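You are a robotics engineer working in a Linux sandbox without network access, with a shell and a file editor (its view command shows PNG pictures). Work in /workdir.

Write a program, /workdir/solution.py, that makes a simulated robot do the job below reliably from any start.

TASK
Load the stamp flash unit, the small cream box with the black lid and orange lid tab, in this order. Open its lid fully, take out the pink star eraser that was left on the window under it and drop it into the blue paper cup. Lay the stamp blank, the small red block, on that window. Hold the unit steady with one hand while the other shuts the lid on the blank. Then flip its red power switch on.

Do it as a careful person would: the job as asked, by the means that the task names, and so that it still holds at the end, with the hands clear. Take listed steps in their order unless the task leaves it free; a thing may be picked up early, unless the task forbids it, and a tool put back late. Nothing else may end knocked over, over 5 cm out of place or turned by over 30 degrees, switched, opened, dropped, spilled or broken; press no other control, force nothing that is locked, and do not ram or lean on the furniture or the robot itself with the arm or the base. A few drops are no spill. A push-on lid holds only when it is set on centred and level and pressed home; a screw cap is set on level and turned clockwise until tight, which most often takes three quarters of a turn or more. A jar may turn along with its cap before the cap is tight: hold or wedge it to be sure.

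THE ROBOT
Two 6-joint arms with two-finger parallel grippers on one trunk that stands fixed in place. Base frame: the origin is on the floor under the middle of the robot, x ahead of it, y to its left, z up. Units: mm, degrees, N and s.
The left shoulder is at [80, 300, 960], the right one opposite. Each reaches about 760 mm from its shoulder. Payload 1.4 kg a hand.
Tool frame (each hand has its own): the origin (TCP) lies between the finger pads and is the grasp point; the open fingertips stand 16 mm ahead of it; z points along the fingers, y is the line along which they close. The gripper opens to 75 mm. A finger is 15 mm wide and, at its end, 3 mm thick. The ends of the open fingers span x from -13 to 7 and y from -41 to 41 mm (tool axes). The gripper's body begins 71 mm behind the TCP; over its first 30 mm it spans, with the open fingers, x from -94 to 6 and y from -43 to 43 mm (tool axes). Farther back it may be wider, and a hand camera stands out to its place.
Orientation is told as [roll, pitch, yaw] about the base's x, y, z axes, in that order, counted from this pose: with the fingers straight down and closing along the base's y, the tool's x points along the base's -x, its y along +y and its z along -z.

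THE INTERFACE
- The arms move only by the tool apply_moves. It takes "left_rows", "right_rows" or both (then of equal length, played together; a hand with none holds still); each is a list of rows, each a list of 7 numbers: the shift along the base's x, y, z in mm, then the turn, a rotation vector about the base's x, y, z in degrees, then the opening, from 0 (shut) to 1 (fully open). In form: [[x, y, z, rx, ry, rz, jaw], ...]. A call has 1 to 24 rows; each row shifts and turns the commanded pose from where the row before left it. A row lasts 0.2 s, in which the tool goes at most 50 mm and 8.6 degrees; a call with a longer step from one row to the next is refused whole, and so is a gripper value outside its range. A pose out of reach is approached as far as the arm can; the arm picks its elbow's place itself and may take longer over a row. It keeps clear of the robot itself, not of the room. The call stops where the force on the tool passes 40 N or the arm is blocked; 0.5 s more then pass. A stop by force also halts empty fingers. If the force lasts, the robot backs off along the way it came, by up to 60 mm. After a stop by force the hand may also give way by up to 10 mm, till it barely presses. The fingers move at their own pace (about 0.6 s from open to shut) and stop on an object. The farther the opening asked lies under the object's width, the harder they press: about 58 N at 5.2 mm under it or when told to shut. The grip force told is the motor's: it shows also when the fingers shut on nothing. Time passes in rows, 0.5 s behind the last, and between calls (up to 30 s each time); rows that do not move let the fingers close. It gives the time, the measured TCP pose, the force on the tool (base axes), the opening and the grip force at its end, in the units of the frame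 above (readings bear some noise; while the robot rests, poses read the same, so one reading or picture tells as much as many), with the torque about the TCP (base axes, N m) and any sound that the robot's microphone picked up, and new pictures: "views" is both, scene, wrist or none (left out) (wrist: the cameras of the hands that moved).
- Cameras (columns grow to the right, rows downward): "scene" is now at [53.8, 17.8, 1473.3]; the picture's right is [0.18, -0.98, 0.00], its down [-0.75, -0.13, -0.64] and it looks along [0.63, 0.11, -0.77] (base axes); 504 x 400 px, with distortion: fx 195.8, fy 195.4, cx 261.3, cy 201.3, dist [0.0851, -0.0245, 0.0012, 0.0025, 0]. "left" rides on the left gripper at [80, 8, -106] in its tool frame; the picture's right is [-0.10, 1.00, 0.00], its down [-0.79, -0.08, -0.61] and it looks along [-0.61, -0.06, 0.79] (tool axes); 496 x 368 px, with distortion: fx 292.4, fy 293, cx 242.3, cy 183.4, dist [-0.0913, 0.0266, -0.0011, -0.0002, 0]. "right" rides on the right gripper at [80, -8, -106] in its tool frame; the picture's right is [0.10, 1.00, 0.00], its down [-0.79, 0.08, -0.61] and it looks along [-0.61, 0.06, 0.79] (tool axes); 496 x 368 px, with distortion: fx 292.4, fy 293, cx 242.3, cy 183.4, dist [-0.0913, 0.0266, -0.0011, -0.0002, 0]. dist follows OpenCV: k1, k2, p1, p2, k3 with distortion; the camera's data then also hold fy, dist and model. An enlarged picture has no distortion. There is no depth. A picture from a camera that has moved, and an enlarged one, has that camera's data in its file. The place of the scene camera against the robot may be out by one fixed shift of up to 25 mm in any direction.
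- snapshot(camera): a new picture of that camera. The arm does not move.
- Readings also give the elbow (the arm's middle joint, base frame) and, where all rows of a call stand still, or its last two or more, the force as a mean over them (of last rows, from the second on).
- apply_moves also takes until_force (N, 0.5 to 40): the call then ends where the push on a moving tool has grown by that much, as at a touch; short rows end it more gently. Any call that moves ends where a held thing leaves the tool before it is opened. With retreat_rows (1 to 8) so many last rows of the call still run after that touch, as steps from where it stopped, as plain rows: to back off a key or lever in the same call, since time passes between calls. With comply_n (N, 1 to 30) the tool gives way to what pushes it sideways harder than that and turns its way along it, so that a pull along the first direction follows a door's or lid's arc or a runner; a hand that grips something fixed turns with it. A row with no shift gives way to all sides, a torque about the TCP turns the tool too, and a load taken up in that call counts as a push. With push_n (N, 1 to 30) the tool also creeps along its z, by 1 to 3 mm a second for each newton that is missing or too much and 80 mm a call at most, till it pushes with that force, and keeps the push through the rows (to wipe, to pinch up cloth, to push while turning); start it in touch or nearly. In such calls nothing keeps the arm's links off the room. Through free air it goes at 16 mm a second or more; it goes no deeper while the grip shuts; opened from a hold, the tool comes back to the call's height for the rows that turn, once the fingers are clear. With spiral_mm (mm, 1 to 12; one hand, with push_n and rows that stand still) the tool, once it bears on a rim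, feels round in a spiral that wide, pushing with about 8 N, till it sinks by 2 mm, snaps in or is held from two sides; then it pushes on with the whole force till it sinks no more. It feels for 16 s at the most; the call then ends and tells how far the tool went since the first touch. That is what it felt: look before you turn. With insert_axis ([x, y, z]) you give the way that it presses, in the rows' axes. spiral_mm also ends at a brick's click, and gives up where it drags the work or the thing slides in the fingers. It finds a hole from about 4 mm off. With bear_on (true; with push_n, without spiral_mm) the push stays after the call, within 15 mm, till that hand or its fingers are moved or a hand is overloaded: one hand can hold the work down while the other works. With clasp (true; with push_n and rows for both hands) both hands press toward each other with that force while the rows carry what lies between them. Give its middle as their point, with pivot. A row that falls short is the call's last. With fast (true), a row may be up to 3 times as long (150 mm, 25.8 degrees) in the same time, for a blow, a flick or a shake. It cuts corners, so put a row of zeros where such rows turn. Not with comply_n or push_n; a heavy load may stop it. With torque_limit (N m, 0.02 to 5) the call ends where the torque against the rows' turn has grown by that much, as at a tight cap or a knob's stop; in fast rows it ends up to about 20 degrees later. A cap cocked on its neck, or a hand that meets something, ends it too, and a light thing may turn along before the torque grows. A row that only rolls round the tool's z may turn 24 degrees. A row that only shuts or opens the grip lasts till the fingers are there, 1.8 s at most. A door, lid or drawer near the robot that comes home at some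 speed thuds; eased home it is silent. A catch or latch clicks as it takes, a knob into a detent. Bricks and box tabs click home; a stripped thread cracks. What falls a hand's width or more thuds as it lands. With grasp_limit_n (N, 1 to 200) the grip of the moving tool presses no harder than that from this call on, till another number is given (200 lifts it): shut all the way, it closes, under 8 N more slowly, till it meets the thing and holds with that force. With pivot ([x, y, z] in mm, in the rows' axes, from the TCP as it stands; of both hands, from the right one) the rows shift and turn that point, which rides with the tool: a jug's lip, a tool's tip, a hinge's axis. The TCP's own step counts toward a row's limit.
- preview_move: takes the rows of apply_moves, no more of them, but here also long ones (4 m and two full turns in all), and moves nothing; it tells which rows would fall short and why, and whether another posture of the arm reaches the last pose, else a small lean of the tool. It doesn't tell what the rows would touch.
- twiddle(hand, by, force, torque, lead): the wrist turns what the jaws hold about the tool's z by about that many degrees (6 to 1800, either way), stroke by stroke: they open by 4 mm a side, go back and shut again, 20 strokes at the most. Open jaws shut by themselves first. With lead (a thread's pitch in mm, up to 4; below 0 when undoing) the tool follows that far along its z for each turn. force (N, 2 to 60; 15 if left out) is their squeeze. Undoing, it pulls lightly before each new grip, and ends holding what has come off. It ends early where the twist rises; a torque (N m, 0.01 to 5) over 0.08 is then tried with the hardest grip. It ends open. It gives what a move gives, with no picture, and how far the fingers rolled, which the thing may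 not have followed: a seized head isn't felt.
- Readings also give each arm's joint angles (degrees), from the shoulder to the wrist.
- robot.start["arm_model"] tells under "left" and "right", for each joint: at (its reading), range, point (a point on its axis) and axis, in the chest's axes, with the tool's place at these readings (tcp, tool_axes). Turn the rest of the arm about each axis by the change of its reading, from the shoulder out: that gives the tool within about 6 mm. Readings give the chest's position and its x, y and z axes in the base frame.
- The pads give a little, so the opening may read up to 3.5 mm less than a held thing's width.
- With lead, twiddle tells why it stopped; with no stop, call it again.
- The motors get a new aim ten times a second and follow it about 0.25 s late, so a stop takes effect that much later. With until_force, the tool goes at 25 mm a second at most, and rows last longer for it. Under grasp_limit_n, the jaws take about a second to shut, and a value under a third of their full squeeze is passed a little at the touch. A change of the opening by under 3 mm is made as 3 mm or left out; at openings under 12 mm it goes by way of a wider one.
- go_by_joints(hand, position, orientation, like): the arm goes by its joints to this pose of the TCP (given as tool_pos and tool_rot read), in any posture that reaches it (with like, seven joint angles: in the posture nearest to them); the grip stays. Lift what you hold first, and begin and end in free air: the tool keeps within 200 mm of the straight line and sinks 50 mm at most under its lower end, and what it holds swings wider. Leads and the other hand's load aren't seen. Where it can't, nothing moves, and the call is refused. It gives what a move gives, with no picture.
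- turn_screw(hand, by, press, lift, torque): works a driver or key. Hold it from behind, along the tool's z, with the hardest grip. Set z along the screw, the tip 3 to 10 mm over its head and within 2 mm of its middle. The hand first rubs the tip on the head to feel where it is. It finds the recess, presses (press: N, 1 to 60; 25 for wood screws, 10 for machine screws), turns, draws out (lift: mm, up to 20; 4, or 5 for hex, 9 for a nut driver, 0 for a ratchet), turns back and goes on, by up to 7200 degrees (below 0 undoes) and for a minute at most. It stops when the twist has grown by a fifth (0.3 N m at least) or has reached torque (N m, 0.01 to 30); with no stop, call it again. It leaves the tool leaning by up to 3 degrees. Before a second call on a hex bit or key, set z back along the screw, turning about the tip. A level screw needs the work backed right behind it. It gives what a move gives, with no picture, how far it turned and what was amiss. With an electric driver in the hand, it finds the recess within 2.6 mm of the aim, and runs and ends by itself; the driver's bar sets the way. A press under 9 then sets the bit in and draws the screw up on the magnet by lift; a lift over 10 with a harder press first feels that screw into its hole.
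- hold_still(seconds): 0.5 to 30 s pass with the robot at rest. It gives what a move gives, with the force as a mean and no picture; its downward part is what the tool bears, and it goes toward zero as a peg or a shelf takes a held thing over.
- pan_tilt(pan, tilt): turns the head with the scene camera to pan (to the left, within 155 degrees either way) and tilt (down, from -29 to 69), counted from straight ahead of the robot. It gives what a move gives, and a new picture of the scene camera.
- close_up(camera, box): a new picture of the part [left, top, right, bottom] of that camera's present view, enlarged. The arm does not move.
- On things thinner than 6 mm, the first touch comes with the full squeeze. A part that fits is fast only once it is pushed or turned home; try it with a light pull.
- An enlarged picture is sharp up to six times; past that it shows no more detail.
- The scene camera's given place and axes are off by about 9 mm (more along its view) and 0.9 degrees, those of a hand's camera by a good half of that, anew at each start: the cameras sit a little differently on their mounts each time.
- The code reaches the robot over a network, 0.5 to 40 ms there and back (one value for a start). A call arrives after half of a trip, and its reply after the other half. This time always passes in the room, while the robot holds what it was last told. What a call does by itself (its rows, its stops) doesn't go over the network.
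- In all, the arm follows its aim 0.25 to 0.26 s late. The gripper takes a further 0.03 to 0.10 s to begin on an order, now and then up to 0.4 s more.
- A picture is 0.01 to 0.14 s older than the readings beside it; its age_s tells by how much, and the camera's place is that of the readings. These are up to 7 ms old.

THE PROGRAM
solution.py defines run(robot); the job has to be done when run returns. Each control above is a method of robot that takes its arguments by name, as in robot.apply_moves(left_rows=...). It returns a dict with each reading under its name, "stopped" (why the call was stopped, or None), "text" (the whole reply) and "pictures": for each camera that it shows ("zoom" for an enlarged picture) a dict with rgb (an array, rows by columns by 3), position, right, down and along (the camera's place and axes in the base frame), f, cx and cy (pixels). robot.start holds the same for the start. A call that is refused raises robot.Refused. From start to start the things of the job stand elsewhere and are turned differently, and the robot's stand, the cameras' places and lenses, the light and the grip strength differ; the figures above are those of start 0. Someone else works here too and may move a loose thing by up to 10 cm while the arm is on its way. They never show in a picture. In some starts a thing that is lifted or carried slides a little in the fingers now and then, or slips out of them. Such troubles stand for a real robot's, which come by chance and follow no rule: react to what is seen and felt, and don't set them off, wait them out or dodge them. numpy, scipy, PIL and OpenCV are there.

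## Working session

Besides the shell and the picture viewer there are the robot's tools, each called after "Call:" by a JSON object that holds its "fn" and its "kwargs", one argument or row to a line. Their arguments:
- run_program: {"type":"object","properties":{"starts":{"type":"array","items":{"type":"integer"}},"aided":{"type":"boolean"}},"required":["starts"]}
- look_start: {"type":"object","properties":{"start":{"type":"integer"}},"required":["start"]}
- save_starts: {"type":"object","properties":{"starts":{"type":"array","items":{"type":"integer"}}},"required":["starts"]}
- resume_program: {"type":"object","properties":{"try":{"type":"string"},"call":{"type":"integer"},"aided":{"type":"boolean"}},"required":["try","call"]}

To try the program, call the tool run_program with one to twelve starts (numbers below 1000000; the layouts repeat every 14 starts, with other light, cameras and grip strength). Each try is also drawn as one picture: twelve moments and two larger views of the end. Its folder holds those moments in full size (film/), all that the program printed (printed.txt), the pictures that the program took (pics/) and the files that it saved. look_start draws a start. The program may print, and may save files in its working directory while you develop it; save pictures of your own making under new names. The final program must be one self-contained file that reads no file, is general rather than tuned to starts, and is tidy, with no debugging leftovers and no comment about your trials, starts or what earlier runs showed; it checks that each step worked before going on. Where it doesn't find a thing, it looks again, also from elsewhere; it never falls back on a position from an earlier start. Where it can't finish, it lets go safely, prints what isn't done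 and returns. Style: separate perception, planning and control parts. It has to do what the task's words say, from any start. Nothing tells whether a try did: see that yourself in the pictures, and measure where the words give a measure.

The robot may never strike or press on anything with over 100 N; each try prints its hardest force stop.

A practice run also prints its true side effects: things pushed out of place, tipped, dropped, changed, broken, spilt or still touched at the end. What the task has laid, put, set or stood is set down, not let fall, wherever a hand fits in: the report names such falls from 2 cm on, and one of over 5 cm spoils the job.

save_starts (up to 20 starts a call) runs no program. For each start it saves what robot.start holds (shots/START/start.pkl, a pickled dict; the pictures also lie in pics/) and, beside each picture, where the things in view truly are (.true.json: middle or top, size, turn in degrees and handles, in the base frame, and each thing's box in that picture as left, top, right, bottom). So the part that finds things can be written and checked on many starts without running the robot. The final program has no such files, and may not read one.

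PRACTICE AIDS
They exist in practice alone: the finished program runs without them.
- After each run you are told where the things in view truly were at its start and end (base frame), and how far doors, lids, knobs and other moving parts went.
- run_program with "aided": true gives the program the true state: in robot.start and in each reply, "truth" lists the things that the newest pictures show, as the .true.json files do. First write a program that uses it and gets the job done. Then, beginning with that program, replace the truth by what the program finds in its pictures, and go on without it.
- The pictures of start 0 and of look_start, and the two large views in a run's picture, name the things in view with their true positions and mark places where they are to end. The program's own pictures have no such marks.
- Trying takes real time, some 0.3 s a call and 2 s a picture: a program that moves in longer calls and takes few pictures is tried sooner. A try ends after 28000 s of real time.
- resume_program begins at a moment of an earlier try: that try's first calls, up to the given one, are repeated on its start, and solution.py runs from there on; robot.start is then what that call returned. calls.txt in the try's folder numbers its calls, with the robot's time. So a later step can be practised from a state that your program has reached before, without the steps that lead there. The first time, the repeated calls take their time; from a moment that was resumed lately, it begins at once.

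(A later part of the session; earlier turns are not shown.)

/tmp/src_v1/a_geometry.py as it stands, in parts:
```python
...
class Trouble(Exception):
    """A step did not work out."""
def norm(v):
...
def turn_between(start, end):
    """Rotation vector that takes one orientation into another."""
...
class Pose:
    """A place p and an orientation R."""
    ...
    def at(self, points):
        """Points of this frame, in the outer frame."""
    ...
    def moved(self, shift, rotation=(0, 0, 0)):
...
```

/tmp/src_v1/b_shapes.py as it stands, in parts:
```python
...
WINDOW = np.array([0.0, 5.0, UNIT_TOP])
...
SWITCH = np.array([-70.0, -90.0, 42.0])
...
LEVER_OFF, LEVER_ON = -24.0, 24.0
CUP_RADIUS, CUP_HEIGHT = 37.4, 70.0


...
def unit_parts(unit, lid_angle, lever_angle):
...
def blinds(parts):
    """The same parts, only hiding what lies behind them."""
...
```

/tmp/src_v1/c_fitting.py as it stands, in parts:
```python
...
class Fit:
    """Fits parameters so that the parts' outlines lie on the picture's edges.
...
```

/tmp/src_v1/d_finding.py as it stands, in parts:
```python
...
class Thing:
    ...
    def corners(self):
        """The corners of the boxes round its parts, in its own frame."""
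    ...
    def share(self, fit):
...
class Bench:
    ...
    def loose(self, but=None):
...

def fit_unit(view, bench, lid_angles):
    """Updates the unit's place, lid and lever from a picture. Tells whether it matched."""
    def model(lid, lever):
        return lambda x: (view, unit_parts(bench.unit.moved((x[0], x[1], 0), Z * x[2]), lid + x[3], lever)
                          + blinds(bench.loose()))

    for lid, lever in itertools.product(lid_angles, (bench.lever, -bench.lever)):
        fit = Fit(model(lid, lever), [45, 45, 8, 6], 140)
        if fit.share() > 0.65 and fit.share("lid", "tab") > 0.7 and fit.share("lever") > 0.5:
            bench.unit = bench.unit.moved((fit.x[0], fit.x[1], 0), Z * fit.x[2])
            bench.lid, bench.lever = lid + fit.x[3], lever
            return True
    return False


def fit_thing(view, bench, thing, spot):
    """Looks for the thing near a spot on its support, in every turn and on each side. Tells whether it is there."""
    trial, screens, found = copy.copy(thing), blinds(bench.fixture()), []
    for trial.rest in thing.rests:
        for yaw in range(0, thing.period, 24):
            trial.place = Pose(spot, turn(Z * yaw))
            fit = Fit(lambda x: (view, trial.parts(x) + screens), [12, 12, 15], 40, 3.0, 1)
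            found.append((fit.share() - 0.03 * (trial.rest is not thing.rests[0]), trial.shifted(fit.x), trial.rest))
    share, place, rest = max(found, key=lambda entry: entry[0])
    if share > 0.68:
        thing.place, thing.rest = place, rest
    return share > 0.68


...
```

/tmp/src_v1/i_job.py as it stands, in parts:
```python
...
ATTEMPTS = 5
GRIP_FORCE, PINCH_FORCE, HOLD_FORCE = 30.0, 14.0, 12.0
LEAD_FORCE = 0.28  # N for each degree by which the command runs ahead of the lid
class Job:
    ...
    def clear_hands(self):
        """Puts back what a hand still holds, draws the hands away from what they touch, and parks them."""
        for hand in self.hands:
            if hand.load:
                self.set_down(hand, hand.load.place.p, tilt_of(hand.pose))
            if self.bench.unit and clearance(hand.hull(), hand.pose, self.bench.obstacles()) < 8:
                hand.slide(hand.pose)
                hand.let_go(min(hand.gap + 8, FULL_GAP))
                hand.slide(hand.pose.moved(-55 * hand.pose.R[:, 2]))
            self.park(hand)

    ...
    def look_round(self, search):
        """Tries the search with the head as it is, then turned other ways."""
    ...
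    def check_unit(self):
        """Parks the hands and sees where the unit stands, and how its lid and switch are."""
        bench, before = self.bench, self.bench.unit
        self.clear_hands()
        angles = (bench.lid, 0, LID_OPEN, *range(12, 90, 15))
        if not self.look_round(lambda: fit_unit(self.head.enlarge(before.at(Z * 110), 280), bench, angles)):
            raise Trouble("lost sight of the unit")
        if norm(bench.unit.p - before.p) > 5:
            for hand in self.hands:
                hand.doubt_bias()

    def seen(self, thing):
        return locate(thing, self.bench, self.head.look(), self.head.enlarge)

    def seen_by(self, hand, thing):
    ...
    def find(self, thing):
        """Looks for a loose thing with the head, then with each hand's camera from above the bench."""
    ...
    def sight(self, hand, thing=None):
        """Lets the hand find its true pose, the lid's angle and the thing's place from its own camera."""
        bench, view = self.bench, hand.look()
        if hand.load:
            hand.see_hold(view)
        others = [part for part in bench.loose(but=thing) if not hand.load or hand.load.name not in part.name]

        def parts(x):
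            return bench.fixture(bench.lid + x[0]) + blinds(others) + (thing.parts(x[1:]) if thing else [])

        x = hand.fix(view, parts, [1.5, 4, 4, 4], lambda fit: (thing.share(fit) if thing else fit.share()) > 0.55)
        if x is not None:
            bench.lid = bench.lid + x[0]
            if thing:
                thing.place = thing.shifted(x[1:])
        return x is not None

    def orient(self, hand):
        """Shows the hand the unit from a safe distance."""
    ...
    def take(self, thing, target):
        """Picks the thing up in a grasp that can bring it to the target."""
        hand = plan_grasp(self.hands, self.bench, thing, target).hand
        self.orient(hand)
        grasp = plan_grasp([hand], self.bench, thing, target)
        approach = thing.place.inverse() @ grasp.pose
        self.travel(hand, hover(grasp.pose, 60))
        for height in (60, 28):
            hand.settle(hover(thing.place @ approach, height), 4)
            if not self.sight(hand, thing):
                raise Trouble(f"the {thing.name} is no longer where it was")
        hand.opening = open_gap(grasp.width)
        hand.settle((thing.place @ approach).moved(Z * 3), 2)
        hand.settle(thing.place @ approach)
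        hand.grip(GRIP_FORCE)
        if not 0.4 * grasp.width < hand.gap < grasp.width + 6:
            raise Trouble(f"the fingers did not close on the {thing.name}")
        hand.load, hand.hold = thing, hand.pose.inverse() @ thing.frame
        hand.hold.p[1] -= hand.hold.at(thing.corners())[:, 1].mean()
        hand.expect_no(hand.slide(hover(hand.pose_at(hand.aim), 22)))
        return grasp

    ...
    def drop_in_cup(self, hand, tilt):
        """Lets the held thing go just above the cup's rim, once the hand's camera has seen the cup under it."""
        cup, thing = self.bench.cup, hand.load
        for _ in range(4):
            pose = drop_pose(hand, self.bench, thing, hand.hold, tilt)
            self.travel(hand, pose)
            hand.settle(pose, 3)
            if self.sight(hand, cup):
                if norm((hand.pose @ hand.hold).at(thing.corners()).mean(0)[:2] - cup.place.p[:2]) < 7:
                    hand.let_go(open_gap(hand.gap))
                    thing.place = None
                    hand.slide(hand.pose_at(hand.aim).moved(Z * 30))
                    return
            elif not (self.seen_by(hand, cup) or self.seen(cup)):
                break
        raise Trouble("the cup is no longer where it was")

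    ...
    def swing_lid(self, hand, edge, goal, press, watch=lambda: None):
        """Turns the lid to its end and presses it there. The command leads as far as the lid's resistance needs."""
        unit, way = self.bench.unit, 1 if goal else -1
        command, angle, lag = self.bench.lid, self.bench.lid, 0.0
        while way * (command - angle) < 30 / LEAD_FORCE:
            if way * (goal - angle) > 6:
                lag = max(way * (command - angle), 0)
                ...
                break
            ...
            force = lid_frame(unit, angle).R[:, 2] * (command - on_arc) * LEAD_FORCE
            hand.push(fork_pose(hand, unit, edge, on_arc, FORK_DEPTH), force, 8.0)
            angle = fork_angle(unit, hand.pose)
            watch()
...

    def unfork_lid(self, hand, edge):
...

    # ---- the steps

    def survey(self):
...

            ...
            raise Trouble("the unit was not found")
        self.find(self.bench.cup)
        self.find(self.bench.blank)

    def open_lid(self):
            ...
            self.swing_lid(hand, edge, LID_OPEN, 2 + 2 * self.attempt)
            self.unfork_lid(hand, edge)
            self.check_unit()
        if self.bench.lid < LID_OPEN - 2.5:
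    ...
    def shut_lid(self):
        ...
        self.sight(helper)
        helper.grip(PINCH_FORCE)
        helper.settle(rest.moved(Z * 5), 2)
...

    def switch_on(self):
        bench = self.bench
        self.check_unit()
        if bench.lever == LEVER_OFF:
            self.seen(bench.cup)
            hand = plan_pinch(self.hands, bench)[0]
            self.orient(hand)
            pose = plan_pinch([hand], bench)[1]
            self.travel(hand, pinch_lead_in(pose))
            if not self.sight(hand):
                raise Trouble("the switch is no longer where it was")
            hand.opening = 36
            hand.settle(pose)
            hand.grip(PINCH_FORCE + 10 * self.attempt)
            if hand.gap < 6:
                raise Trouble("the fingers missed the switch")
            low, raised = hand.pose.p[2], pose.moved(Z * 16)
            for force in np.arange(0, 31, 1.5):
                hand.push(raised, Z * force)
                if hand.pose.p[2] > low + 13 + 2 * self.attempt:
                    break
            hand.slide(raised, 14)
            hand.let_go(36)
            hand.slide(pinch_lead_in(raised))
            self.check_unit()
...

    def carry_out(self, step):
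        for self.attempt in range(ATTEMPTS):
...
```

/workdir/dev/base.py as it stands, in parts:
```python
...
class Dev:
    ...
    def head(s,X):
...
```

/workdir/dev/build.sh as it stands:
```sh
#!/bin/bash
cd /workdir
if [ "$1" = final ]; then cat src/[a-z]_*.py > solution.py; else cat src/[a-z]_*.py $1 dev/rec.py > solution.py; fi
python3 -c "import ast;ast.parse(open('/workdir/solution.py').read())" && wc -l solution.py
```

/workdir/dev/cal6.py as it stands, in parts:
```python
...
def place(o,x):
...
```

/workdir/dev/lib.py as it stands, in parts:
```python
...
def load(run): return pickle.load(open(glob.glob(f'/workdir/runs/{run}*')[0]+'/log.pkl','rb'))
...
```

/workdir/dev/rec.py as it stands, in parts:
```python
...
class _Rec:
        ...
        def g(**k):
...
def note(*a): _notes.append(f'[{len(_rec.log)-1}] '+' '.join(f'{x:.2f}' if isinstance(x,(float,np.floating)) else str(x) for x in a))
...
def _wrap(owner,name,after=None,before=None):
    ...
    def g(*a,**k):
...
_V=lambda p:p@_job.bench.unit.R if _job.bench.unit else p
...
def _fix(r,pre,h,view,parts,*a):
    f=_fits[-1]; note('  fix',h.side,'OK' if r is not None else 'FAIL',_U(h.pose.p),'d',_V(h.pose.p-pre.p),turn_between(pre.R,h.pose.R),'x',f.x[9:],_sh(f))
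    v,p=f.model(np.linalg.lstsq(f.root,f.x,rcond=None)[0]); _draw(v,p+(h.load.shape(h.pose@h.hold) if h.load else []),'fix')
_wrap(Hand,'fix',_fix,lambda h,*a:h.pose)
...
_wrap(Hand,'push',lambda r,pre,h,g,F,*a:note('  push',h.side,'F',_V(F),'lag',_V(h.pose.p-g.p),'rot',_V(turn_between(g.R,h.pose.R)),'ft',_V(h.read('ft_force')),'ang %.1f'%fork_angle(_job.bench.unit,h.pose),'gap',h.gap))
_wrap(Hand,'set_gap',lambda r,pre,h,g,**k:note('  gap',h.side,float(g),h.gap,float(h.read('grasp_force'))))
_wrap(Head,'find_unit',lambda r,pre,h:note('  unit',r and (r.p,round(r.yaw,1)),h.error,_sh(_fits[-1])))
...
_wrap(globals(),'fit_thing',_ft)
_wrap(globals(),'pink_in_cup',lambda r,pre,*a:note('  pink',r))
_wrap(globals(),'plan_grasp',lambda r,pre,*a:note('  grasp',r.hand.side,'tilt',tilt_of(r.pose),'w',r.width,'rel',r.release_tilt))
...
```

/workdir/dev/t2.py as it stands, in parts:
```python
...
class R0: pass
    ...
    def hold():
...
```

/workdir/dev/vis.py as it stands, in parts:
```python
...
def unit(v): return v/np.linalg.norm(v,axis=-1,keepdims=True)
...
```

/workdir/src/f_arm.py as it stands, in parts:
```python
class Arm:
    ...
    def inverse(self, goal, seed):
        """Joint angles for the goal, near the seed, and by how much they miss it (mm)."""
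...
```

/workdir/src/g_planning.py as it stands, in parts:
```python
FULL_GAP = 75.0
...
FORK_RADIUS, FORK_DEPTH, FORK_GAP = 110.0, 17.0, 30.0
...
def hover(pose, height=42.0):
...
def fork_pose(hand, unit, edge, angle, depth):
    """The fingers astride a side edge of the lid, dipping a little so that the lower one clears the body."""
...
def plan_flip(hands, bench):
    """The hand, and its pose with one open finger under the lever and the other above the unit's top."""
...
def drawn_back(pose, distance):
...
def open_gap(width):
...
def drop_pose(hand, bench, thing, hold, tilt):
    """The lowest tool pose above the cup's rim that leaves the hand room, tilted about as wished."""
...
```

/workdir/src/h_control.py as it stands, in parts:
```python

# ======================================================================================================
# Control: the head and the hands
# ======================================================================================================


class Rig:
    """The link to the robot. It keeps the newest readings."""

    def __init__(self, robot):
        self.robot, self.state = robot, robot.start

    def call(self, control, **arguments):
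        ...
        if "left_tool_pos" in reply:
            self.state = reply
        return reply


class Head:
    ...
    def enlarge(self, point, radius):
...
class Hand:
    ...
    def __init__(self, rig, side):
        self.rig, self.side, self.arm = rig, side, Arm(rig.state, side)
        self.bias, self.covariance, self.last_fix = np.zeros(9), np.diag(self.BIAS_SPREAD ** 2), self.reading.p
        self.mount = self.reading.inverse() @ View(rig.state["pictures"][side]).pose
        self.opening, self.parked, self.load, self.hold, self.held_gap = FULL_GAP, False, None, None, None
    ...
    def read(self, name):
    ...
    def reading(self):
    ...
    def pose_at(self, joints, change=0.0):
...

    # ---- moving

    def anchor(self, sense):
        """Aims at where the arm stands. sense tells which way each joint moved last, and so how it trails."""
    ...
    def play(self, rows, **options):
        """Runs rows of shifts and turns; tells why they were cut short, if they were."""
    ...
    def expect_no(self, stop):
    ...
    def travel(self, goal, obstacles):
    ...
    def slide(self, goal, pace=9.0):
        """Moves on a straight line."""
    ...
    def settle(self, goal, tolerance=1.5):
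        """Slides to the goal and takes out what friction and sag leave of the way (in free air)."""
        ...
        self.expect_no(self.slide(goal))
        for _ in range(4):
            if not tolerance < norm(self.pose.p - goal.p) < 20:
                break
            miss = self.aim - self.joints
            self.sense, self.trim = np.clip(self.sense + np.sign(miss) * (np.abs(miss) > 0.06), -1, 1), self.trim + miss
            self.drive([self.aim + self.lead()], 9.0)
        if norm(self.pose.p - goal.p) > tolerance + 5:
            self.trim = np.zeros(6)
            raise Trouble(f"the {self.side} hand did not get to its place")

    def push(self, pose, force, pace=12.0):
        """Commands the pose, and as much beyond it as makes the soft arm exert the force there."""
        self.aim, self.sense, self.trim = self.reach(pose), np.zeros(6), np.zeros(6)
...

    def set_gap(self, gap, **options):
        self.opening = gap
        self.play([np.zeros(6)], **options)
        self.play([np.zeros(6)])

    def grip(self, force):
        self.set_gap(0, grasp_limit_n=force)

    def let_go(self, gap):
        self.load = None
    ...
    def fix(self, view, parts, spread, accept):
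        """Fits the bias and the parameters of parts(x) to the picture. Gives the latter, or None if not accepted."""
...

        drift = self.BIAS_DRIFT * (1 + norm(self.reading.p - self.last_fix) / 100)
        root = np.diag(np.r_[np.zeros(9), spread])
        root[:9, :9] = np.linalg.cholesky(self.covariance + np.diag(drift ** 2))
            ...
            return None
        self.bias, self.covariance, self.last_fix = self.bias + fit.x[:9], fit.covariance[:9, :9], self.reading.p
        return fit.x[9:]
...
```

```bash
cd /workdir; for s in 1 3; do sed 's/  */ /g' runs/009_start$s/notes.txt | grep -v "thing\|mount\|gap right\|gap left\|push right" | cut -c1-170 | awk '!/push left/ || NR%2==0'; done; ls runs/009_start1/pics | tr '\n' ' '
```

```text
[0] == survey 0 t 0.00
[13] unit (array([ 669.1, -112.7, 881. ]), np.float64(-44.9)) [ 0. 0. -10.3 0.2 0. 0. ] share 0.88 bod163/168 but28/30 dis50/50 lev13/14 lid102/142 pla38/39 tab39/52 win4
[19] fix right OK [ -69.2 -157.3 175.8] d [ 8. -13.6 1.3] [-0. 0.7 -0.5] x [-0.2 0. 0. 0. ] share 0.90 bod108/118 but17/17 dis36/36 lev11/12 lid66/84 pla28/29 tab30/38 wi
[21] fix right OK [-49. -97.2 121.4] d [-1.3 1.4 -3.3] [0.2 0.4 0.2] x [-0.2 0. 0. 0. ] share 0.58 bod56/110 but21/22 dis13/16 lid69/105 pla15/15 tab21/34 win32/90
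[27] settle right [-48.5 -85.8 96.6] err [1.5 0.5 0.6] [-0. -0.3 -0. ] n 4
[27] above tip [-46.5 -72.4 85.7] tilt 70.19 lever -0.00 [670.0, -100.0, 931.0] F [1.4 4. 0. ] gap 0.00
[28] hold 0 tip [-47.2 -72.1 85.6] tilt 70.19 lever -0.00 [670.0, -100.0, 931.0] F [ 0.2 -0.1 0.7] gap 0.00
[29] hold 2 tip [-49.5 -74.3 78.9] tilt 69.67 lever -0.00 [670.0, -100.0, 931.0] F [-1.2 -2. 1.6] gap 0.00
[30] hold 4 tip [-48.6 -74.3 78.3] tilt 69.88 lever -0.00 [670.0, -100.0, 931.0] F [-0.4 0.4 2.7] gap 0.00
[31] hold 6 tip [-48.2 -73.4 77.6] tilt 70.19 lever -0.00 [670.0, -100.0, 931.0] F [0.1 0.1 5.3] gap 0.00
[32] hold 8 tip [-47.5 -72.7 76.9] tilt 70.40 lever -0.00 [670.0, -100.0, 931.0] F [-1.3 -2.3 5.6] gap 0.00
[37] fix right OK [ -76.2 -146.3 180.4] d [ 1. -0.8 2.2] [-0.1 -0.3 -0.1] x [0.1 0. 0. 0. ] share 0.90 bod112/121 but23/23 dis36/36 lev8/9 lid70/92 pla28/29 tab28/36 win4
[39] fix right OK [ -70.4 -146. 70.6] d [-1. -0.5 0.3] [-0.1 -0.2 0.3] x [0.2 0. 0. 0. ] share 0.76 bod57/80 dis21/21 lev12/12 lid28/40 pla27/27 tab4/10 win24/37
[43] settle right [ -69. -125.5 65.5] err [-0.6 -0. -0.8] [ 0.2 0.2 -0. ] n 4
[44] fix right OK [ -67.6 -126.9 64.2] d [ 2. -1.3 -0.6] [-0.1 0. -0.2] x [0. 0. 0. 0.] share 0.78 bod55/82 dis23/23 lev11/12 lid20/20 pla27/27 tab4/12 win27/39
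[46] settle right [ -69. -102.3 56.1] err [-0.3 0.9 0.5] [ 0.1 -0. -0.3] n 2
[47] at tip [-62.7 -86.5 50.7] tilt 68.11 lever -0.00 [670.0, -100.0, 931.0] F [-1.1 -1. 1.2] gap 75.00
[52] gap 62 tip [-63. -85.6 52.9] tilt 68.11 lever 9.80 [670.0, -100.0, 931.0] F [-0.8 -0.6 0.8] gap 61.40
[57] gap 57 tip [-61.5 -85.3 55.5] tilt 68.51 lever 23.20 [670.0, -100.0, 931.0] F [-0.2 -0.8 -0.8] gap 55.50
[61] gap 52 tip [-61.8 -84.7 57.9] tilt 68.41 lever 32.70 [670.0, -100.0, 931.0] F [ 0.3 0.1 -2.7] gap 51.40
[63] ! {'heard': 'click'}
[65] gap 48 tip [-61.8 -83.4 59.8] tilt 68.61 lever 47.90 [670.0, -100.0, 931.0] F [-0.1 0.1 -1.7] gap 48.40
[69] gap 44 tip [-61. -83.3 60.3] tilt 68.31 lever 48.00 [670.0, -100.0, 931.0] F [ 0.8 0.8 -1.6] gap 45.80
[73] gap 40 tip [-61.8 -82.7 60.6] tilt 68.21 lever 48.00 [670.0, -100.0, 931.0] F [-0.3 -0.6 -0.8] gap 45.60
[75] open tip [-62.1 -83.3 59.5] tilt 67.91 lever 48.00 [670.0, -100.0, 931.0] F [ 0.3 -0.7 -2.1] gap 74.60
[81] fit_unit True [ 669. -112.7 881. ] -44.89 lid 0.02 24.00 share 0.86 bod93/99 but17/18 dis28/28 lev10/10 lid58/85 pla20/22 tab25/32 win28/29
[81] == open_lid 0 t 99.00
[82] fit_unit True [ 669. -112.7 881. ] -44.90 lid 0.02 24.00 share 0.87 bod92/99 but18/18 dis28/28 lev10/10 lid59/85 pla21/22 tab25/32 win28/29
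[84] fix left OK [-152.5 -48.3 183.3] d [ 6. -18.2 7. ] [-0.2 -2.4 1.2] x [-0.2 0. 0. 0. ] share 0.75 bod55/57 but12/12 dis0/14 lev6/7 lid71/103 pla1/10 tab30/38 win41/47
[84] == fork_lid 0 t 104.30
[86] fix left OK [-126. -25.8 109.4] d [-2.3 -0.2 0.4] [ 0.2 0.1 -0.1] x [-0.1 0. 0. 0. ] share 0.70 bod52/71 lev0/0 lid61/65 tab0/17 win25/43
[87] settle left [-92. -25. 112.7] err [0.4 0.4 1. ] [ 0.3 0.1 -0.1] n 1
[88] settle left [-63. -25. 112.7] err [-0.4 0.1 2.6] [-0.1 -0.1 -0.3] n 1
[90] == swing_lid 0 t 115.30
[92] push left F [0. 0. 0.] lag [ -1.3 0.3 -24.6] rot [-0.6 2.8 -0.3] ft [-0.8 -0.4 -3.7] ang 0.7 gap 30.30
[94] push left F [0. 0.1 1. ] lag [ -3. -1.8 -27.5] rot [-0.6 3.9 -0.7] ft [-4.6 -0.8 -3.8] ang 9.4 gap 30.20
[96] push left F [0. 0.6 2. ] lag [ 0.7 -3.5 -13.4] rot [ 0. 1.7 -0.6] ft [ 1. -1.3 -3.5] ang 27.0 gap 29.80
[98] push left F [0. 0.1 0.2] lag [ 0.9 -9.8 -13.5] rot [-0.6 1.9 -1.7] ft [-4. -1.8 -2.7] ang 46.2 gap 29.80
[100] push left F [0. 0. 0.] lag [-0.6 -9.4 -5.8] rot [-0.3 1.3 -1.2] ft [-7.5 -3.2 -2.5] ang 63.9 gap 29.80
[102] push left F [0. 0. 0.] lag [ 0.1 -8.9 -1.5] rot [-0.2 0.9 -1.4] ft [-4.3 -2.6 -0.9] ang 78.9 gap 29.80
[104] push left F [0. 0. 0.] lag [-0.6 -5. 3.2] rot [ 0. -0. -0.6] ft [-6.8 -3.7 -0.6] ang 94.9 gap 29.60
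[106] push left F [ 0. 2.1 -0.5] lag [-1.5 0.1 4.7] rot [-0. -0.2 -0.2] ft [-6.9 -5.6 0.3] ang 103.4 gap 29.90
[106] == unfork_lid 0 t 142.90
[112] settle left [-63. 103.9 217.8] err [-1.2 -0. 0.6] [0.1 0. 0.2] n 3
[117] fit_unit True [ 668.9 -112.7 881. ] -44.79 lid 99.61 24.00 share 0.97 bod115/122 but18/18 dis28/28 lev10/10 lid85/86 pla22/22 tab30/32 win72/72
[0] == survey 0 t 0.00
[13] unit (array([727.4, 49.7, 880.2]), np.float64(-44.4)) [ 0. 0. -1.7 0.1 -0.3 0. ] share 0.95 bod172/172 but30/30 dis50/50 lev11/14 lid130/142 pla37/38 tab43/52 win44/
[19] fix right OK [ -36. -154.2 164.5] d [ 13.6 -1.3 -15.3] [-2.3 3.6 0.5] x [-0.2 0. 0. 0. ] share 0.88 bod84/98 but23/23 dis36/36 lev3/3 lid99/100 pla21/21 tab25/38 win
[21] fix right OK [-47.2 -97.9 125.8] d [-2.1 0.8 -0.9] [0.1 0.4 0.1] x [0.2 0. 0. 0. ] share 0.68 bod76/83 but8/11 dis15/15 lid43/45 pla16/16 tab11/24 win25/90
[24] settle right [-46.3 -83.5 98.6] err [0.2 0.3 0.1] [-0.1 -0.1 0.4] n 1
[24] above tip [-47.8 -72.7 85.1] tilt 60.03 lever -0.00 [720.0, 50.0, 931.0] F [ 0.2 -1.1 0.8] gap 0.00
[25] hold 0 tip [-46.5 -71.8 81.2] tilt 60.24 lever -0.00 [720.0, 50.0, 931.0] F [1.2 1.8 2.3] gap 0.00
[26] hold 2 tip [-46.3 -68.7 80.4] tilt 61.16 lever -0.00 [720.0, 50.0, 931.0] F [0.7 3. 3.1] gap 0.00
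[27] hold 4 tip [-46.3 -68.1 79.2] tilt 61.27 lever -0.00 [720.0, 50.0, 931.0] F [-1. -4.3 1.7] gap 0.00
[28] hold 6 tip [-46.3 -67.8 78.5] tilt 61.25 lever -0.00 [720.0, 50.0, 931.0] F [1.5 3. 6.8] gap 0.00
[29] hold 8 tip [-46.6 -67.3 77.3] tilt 61.36 lever -0.00 [720.0, 50.0, 931.0] F [-0.7 -2.5 6.6] gap 0.00
[34] fix right OK [ -49.6 -158. 165.3] d [ 2.1 -0. -0.2] [-0.2 -0.2 0.1] x [0. 0. 0. 0.] share 0.86 bod82/94 but23/23 dis36/36 lev2/2 lid98/104 pla19/20 tab23/38 win38/57
[36] fix right FAIL [ -68.9 -142.2 82.2] d [0. 0. 0.] [0. 0. 0.] x [1.2 0. 0. 0. ] share 0.47 bod16/80 dis15/23 lev8/12 lid46/54 pla26/27 tab5/16 win1/39
[37] settle right [ -69. -125.5 65.5] err [ 0.2 -0.2 -0.1] [ 0.1 -0. -0.2] n 1
[38] fix right OK [ -65.1 -122.2 64.7] d [ 3.6 3.5 -0.7] [-0.4 0.1 -0.3] x [0.2 0. 0. 0. ] share 0.73 bod50/80 dis14/23 lev12/12 lid19/20 pla27/27 tab5/12 win29/39
[39] settle right [ -69. -102.3 56.1] err [ 0.6 -0.8 -0.4] [-0.3 -0. -0.2] n 1
[40] at tip [-61.8 -88.4 49.7] tilt 67.78 lever -0.00 [720.0, 50.0, 931.0] F [-0.7 -4.6 0.9] gap 74.80
[44] gap 62 tip [-62. -87.4 51.2] tilt 67.97 lever 2.40 [720.0, 50.0, 931.0] F [-1. -5.6 1.7] gap 63.60
[49] gap 57 tip [-61.3 -86.8 55.2] tilt 68.17 lever 19.70 [720.0, 50.0, 931.0] F [ 0.3 -0.9 -0.1] gap 56.90
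[53] gap 52 tip [-61.2 -85.5 56.6] tilt 68.08 lever 30.70 [720.0, 50.0, 931.0] F [-1.8 -6.5 0.1] gap 52.30
[57] gap 48 tip [-62.3 -84.2 59.5] tilt 68.28 lever 39.10 [720.0, 50.0, 931.0] F [ 0.3 -1. -1.6] gap 48.40
[59] ! {'heard': 'click'}
[61] gap 44 tip [-62.1 -83.5 60.5] tilt 68.18 lever 48.00 [720.0, 50.0, 931.0] F [ 0.8 -2.2 0.2] gap 45.80
[65] gap 40 tip [-62.1 -83.5 60.7] tilt 68.08 lever 48.00 [720.0, 50.0, 931.0] F [ 0. -2.8 -0.8] gap 45.80
[67] open tip [-62.1 -83.4 60.8] tilt 68.18 lever 48.00 [720.0, 50.0, 931.0] F [ 0.6 -0.2 -1. ] gap 74.80
[73] fit_unit True [727.3 49.8 880.2] -44.38 lid 0.04 24.00 share 0.91 bod100/105 but18/18 dis28/28 lev9/10 lid71/85 pla21/22 tab26/32 win26/27
[73] == open_lid 0 t 94.10
[74] fit_unit True [727.4 49.8 880.2] -44.38 lid 0.03 24.00 share 0.91 bod100/105 but18/18 dis28/28 lev9/10 lid70/85 pla21/22 tab26/32 win26/27
[76] fix left OK [-150.3 -63.4 172.9] d [ 1.9 3.3 -0.9] [-1.4 1. 2.4] x [0.1 0. 0. 0. ] share 0.77 bod62/72 but12/12 dis32/36 lev12/12 lid64/91 pla11/20 tab27/38 win41/56
[76] == fork_lid 0 t 98.80
[78] fix left OK [-118.1 -25.7 110.5] d [ 0.8 -0.5 -1.4] [ 0.1 0.5 -0. ] x [-0.3 0. 0. 0. ] share 0.69 bod38/61 lev0/0 lid54/59 tab4/17 win23/36
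[81] settle left [-92. -25. 112.8] err [0.4 0.5 0.5] [-0.1 -0.2 0.1] n 3
[82] settle left [-63. -25. 112.8] err [ 0.1 -0.3 2.9] [-0.1 -0.7 -0.1] n 1
[84] == swing_lid 0 t 112.70
[86] push left F [0. 0. 0.] lag [ -2.4 0.7 -24.2] rot [-1.3 2.8 -0.1] ft [-0.4 0.1 -3.3] ang 0.9 gap 30.60
[88] push left F [0. 0.1 1.1] lag [ -3.8 -1.9 -26.6] rot [-1.5 3.5 -0.4] ft [-4.4 -1.2 -3.7] ang 9.8 gap 29.90
[90] push left F [0. 0.5 1.4] lag [ -0.2 -2.5 -14.1] rot [-0.8 1.8 -0.2] ft [-2.3 -2.1 -2.8] ang 29.2 gap 29.80
[92] push left F [0. 0. 0.] lag [-0.3 -8.7 -8.6] rot [-1.1 1.7 -0.8] ft [-4.9 -4. -1.9] ang 49.3 gap 29.80
[94] push left F [0. 0. 0.] lag [ 1. -8.7 -3.3] rot [-0.8 1.1 -0.7] ft [-6.2 -4.8 -1.5] ang 64.9 gap 29.80
[96] push left F [0. 0. 0.] lag [ 1.8 -7.9 -0.3] rot [-0.5 0.6 -1. ] ft [-6.4 -5. -2.3] ang 79.6 gap 29.80
[98] push left F [0. 0. 0.] lag [ 1.2 -5.3 4.4] rot [ 0.1 0.3 -0.6] ft [-3.8 -4. -0.4] ang 94.8 gap 29.60
[100] push left F [-0. 2.1 -0.5] lag [-0.3 -1.4 4.4] rot [0.2 0.2 0. ] ft [-1. -3. 1.2] ang 102.7 gap 29.80
[100] == unfork_lid 0 t 139.80
[106] settle left [-63. 103.9 217.8] err [-0.4 -0. 1. ] [-0.1 -0.1 0.1] n 3
[111] fit_unit True [727.2 49.9 880.2] -44.30 lid 99.59 24.00 share 0.93 bod121/127 but18/18 dis28/28 lev9/10 lid69/87 pla21/22 tab30/32 win72/72
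000_left.json 000_left.png 000_right.json 000_right.png 000_scene.json 000_scene.png 006_left.json 006_left.png 012_right.json 012_right.png 013_scene.json 013_scene.png 014_scene.json 014_scene.png 015_zoom.json 015_zoom.png 016_scene.json 016_scene.png 017_zoom.json 017_zoom.png 018_scene.json 018_scene.png 019_zoom.json 019_zoom.png 021_right.json 021_right.png 024_right.json 024_right.png 044_right.json 044_right.png 047_right.json 047_right.png 053_right.json 053_right.png 056_zoom.json 056_zoom.png 062_zoom.json 062_zoom.png 068_zoom.json 068_zoom.png 073_zoom.json 073_zoom.png 077_zoom.json 077_zoom.png 082_zoom.json 082_zoom.png 086_zoom.json 086_zoom.png 096_zoom.json 096_zoom.png 097_zoom.json 097_zoom.png 100_left.json 100_left.png 102_left.json 102_left.png 140_zoom.json 140_zoom.png 
```

```bash
cd /workdir; python3 dev/mont.py /tmp/a.png 3 0.9 runs/009_start1/pics/056_zoom.png runs/009_start1/pics/077_zoom.png runs/009_start3/d036_fix.png runs/009_start3/d021_fix.png runs/009_start3/d038_fix.png runs/009_start1/d021_fix.png
```

```text
(no output)
```

View /tmp/a.png

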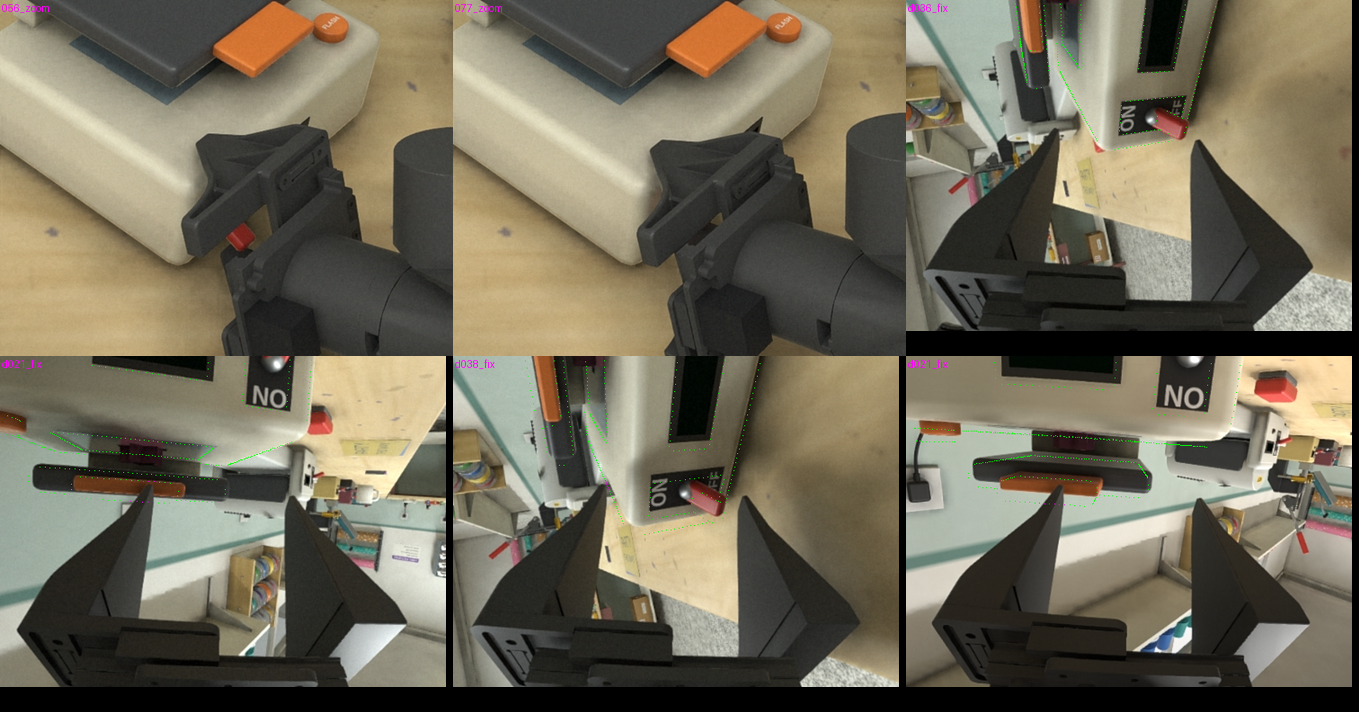

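```bash
cd /workdir; python3 - <<'E'
def edit(p):
    global s,P
    P=p; s=open(p).read()
def save(): open(P,'w').write(s)
def rep(a,b):
    global s
    assert s.count(a)==1,(a,s.count(a)); s=s.replace(a,b)
def between(a,b,new):
    global s
    i=s.index(a); j=s.index(b,i); s=s[:i]+new+s[j:]

edit('src/d_finding.py')
between('def fit_unit','def fit_thing','''def fit_unit(view, bench, lid_angles):
    """Updates the unit's place and its lid's angle from a picture. Tells whether it matched."""
    def model(lid):
        return lambda x: (view, unit_parts(bench.unit.moved((x[0], x[1], 0), Z * x[2]), lid + x[3], bench.lever)
                          + blinds(bench.loose()))

    for lid in lid_angles:
        fit = Fit(model(lid), [45, 45, 8, 6], 140)
        if fit.share() > 0.65 and fit.share("lid", "tab") > 0.55:
            bench.unit, bench.lid = bench.unit.moved((fit.x[0], fit.x[1], 0), Z * fit.x[2]), lid + fit.x[3]
            return True
    return False


def fit_lever(view, bench):
    """Updates the angle of the switch's lever from a picture. Tells whether it matched."""
    def model(lever):
        return lambda x: (view, unit_parts(bench.unit.moved(x[:3]), bench.lid, lever + x[3]))

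    fits = {lever: Fit(model(lever), [1.5, 1.5, 1.5, 8], 14, 2.0, 1) for lever in (LEVER_OFF, 0, LEVER_ON)}
    lever, fit = max(fits.items(), key=lambda entry: entry[1].share("lever"))
    if fit.share("lever") > 0.55:
        bench.lever = lever + fit.x[3]
    return fit.share("lever") > 0.55


''')
save()

edit('src/h_control.py')
rep('''    """The link to the robot. It keeps the newest readings."""

    def __init__(self, robot):
        self.robot, self.state = robot, robot.start
''','''    """The link to the robot. It keeps the newest readings and counts the clicks that were heard."""

    def __init__(self, robot):
        self.robot, self.state, self.clicks = robot, robot.start, 0
''')
rep('''            self.state = reply
''','''            self.state = reply
        self.clicks += "click" in str(reply.get("heard"))
''')
rep("np.diag(self.BIAS_SPREAD ** 2), self.reading.p\n","np.diag(self.BIAS_SPREAD ** 2), self.reading\n")
rep('''        drift = self.BIAS_DRIFT * (1 + norm(self.reading.p - self.last_fix) / 100)
''','''        moved, turned = norm(self.reading.p - self.last_fix.p), norm(turn_between(self.last_fix.R, self.reading.R))
        drift = self.BIAS_DRIFT * (1 + moved / 100 + turned / 50)
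''')
rep("fit.covariance[:9, :9], self.reading.p","fit.covariance[:9, :9], self.reading")
rep('''    def let_go(self, gap):''','''    def note_load(self, thing):
        """Notes that the fingers have shut on the thing, which centres it between them."""
        self.load, self.hold, self.held_gap = thing, self.pose.inverse() @ thing.frame, self.gap
        self.hold.p[1] -= self.hold.at(thing.corners())[:, 1].mean()

    def let_go(self, gap):''')
rep('''    def set_gap(self, gap, **options):
        self.opening = gap
        self.play([np.zeros(6)], **options)
        self.play([np.zeros(6)])

    def grip(self, force):
        self.set_gap(0, grasp_limit_n=force)
''','''    def set_gap(self, gap, force=GRIP_FORCE):
        self.opening = gap
        self.play([np.zeros(6)], grasp_limit_n=force)
        if abs(self.gap - gap) > 2:
            self.play([np.zeros(6)])
''')
rep('''class Rig:''','''GRIP_FORCE = 30.0


class Rig:''')
s=s.replace('''# ======================================================================================================


GRIP''','''# ======================================================================================================

GRIP''')
save()

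edit('src/i_job.py')
rep("GRIP_FORCE, PINCH_FORCE, HOLD_FORCE = 30.0, 14.0, 12.0","HOLD_FORCE, FLIP_FORCE = 8.0, 18.0")
rep("hand.slide(hand.pose.moved(-55 * hand.pose.R[:, 2]))","hand.slide(drawn_back(hand.pose, 55))")
rep("and how its lid and switch are","and how far its lid is open")
rep('''    def seen(self, thing):''','''    def switch_is_on(self):
        self.check_unit()
        if not self.look_round(lambda: fit_lever(self.head.enlarge(self.bench.unit.at(SWITCH), 70), self.bench)):
            raise Trouble("the switch is not seen")
        return self.bench.lever > LEVER_ON - 5

    def seen(self, thing):''')
rep('''        x = hand.fix(view, parts, [1.5, 4, 4, 4], lambda fit: (thing.share(fit) if thing else fit.share()) > 0.55)
''','''        def matches(fit):
            return (thing.share(fit) if thing else max(fit.share(), fit.share(*BOLD_PARTS) - 0.1)) > 0.55

        x = hand.fix(view, parts, [1.5, 4, 4, 4], matches)
''')
between('        hand.opening = open_gap(grasp.width)','        return grasp','''        hand.opening = open_gap(grasp.width)
        hand.settle((thing.place @ approach).moved(Z * 6))
        hand.slide(thing.place @ approach, 5)
        hand.set_gap(0)
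        if not 0.6 * grasp.width < hand.gap < grasp.width + 6:
            raise Trouble(f"the fingers did not close on the {thing.name}")
        hand.note_load(thing)
        hand.expect_no(hand.slide(hover(hand.pose_at(hand.aim), 30)))
''')
between('        for _ in range(4):\n            pose = drop_pose','        raise Trouble("the cup is no','''        for _ in range(4):
            self.travel(hand, hover(drop_pose(hand, self.bench, thing, hand.hold, tilt), 45))
            if self.sight(hand, cup):
                hand.settle(drop_pose(hand, self.bench, thing, hand.hold, tilt), 3)
                if self.sight(hand, cup) and norm(hand.load_middle()[:2] - cup.place.p[:2]) < 8:
                    hand.let_go(open_gap(hand.gap))
                    thing.place = None
                    hand.slide(hand.pose_at(hand.aim).moved(Z * 30))
                    return
            elif not (self.seen(cup) or self.seen_by(hand, cup)):
                break
''')
rep('''        while way * (command - angle) < 30 / LEAD_FORCE:''','''        while way * (command - angle) < 18 / LEAD_FORCE:''')
rep('''            hand.push(fork_pose(hand, unit, edge, on_arc, FORK_DEPTH), force, 8.0)
''','''            landing = not goal and 0 < angle < 17
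            hand.push(fork_pose(hand, unit, edge, on_arc, FORK_DEPTH), force, 2.0 if landing else 8.0)
''')
rep('''    # ---- the steps
''','''    def bear_down(self, hand, pose):
        """Keeps the shut fingers pressed on the unit's top."""
        if hand.read("ft_force")[2] < HOLD_FORCE / 4:
            hand.anchor(np.zeros(6))
            hand.expect_no(hand.push(pose, -Z * HOLD_FORCE, 8.0))
        if norm(hand.pose.p - pose.p) > 14:
            raise Trouble("the holding hand is not on the unit")

    # ---- the steps
''')
rep('''        self.find(self.bench.cup)
        self.find(self.bench.blank)
''','''        self.bench.eraser.place = self.bench.unit @ Pose(WINDOW)
        self.find(self.bench.cup)
        self.find(self.bench.blank)
''')
between('        helper.grip(PINCH_FORCE)','        self.unfork_lid(hand, edge)\n        helper','''        helper.set_gap(0)
        helper.settle(rest.moved(Z * 5), 2)
        helper.expect_no(helper.push(rest, -Z * HOLD_FORCE, 8.0))
        self.bear_down(helper, rest)
        self.swing_lid(hand, edge, 0, 5 + 2 * self.attempt, lambda: self.bear_down(helper, rest))
''')
between('    def switch_on(self):','    def carry_out','''    def switch_on(self):
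        """Squeezes the lever up between one finger under it and the other on the unit's top."""
        if self.switch_is_on():
            return
        self.find(self.bench.cup)
        hand, pose = plan_flip(self.hands, self.bench)
        self.orient(hand)
        self.travel(hand, drawn_back(pose, 50))
        self.sight(hand)
        hand.settle(drawn_back(pose, 28), 3)
        if not self.sight(hand):
            raise Trouble("the switch is no longer where it was")
        hand.settle(pose)
        up, clicks = pose.R[:, 1] * np.sign(pose.R[2, 1]), self.rig.clicks
        for gap in (60, 54, 48, 44, 40):
            if self.rig.clicks == clicks:
                hand.slide(pose.moved(up * (64 - gap) / 2))
                hand.set_gap(gap, FLIP_FORCE + 10 * self.attempt)
        hand.set_gap(FULL_GAP)
        hand.slide(drawn_back(pose.moved(up * 5), 50))
        if not self.switch_is_on():
            raise Trouble("the switch is still off")

''')
save()
edit('src/h_control.py')
rep('''    # ---- moving
''','''    def load_middle(self):
        return (self.pose @ self.hold).at(self.load.corners()).mean(0)

    # ---- moving
''')
save()
edit('src/b_shapes.py')
rep('''CUP_RADIUS, CUP_HEIGHT = 37.4, 70.0
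''','''BOLD_PARTS = ("lid", "tab", "button", "display", "plate", "lever")
CUP_RADIUS, CUP_HEIGHT = 37.4, 70.0
''')
save()
edit('dev/rec.py')
rep("_wrap(Hand,'set_gap',lambda r,pre,h,g,**k:","_wrap(Hand,'set_gap',lambda r,pre,h,g,*a,**k:")
rep("_wrap(globals(),'pink_in_cup'","_wrap(globals(),'fit_lever',lambda r,pre,v,b:note('  lever',r,float(b.lever),[round(f.share('lever'),2) for f in _fits]))\n_wrap(Job,'bear_down',lambda r,pre,j,h,p:note('  bear',h.read('ft_force'),_V(h.pose.p-p.p)))\n_wrap(Hand,'travel',lambda r,pre,h,g,o:note('  travel',h.side,'err',h.pose.p-g.p))\n_wrap(globals(),'pink_in_cup'")
rep("v,p=f.model(np.linalg.lstsq(f.root,f.x,rcond=None)[0])","x=f.x.copy(); x[:9]*=r is None; v,p=f.model(np.linalg.lstsq(f.root,x,rcond=None)[0])")
save()
E
grep -n "\.grip(\|PINCH" src/*.py; dev/build.sh
```

```text
1629 solution.py
```

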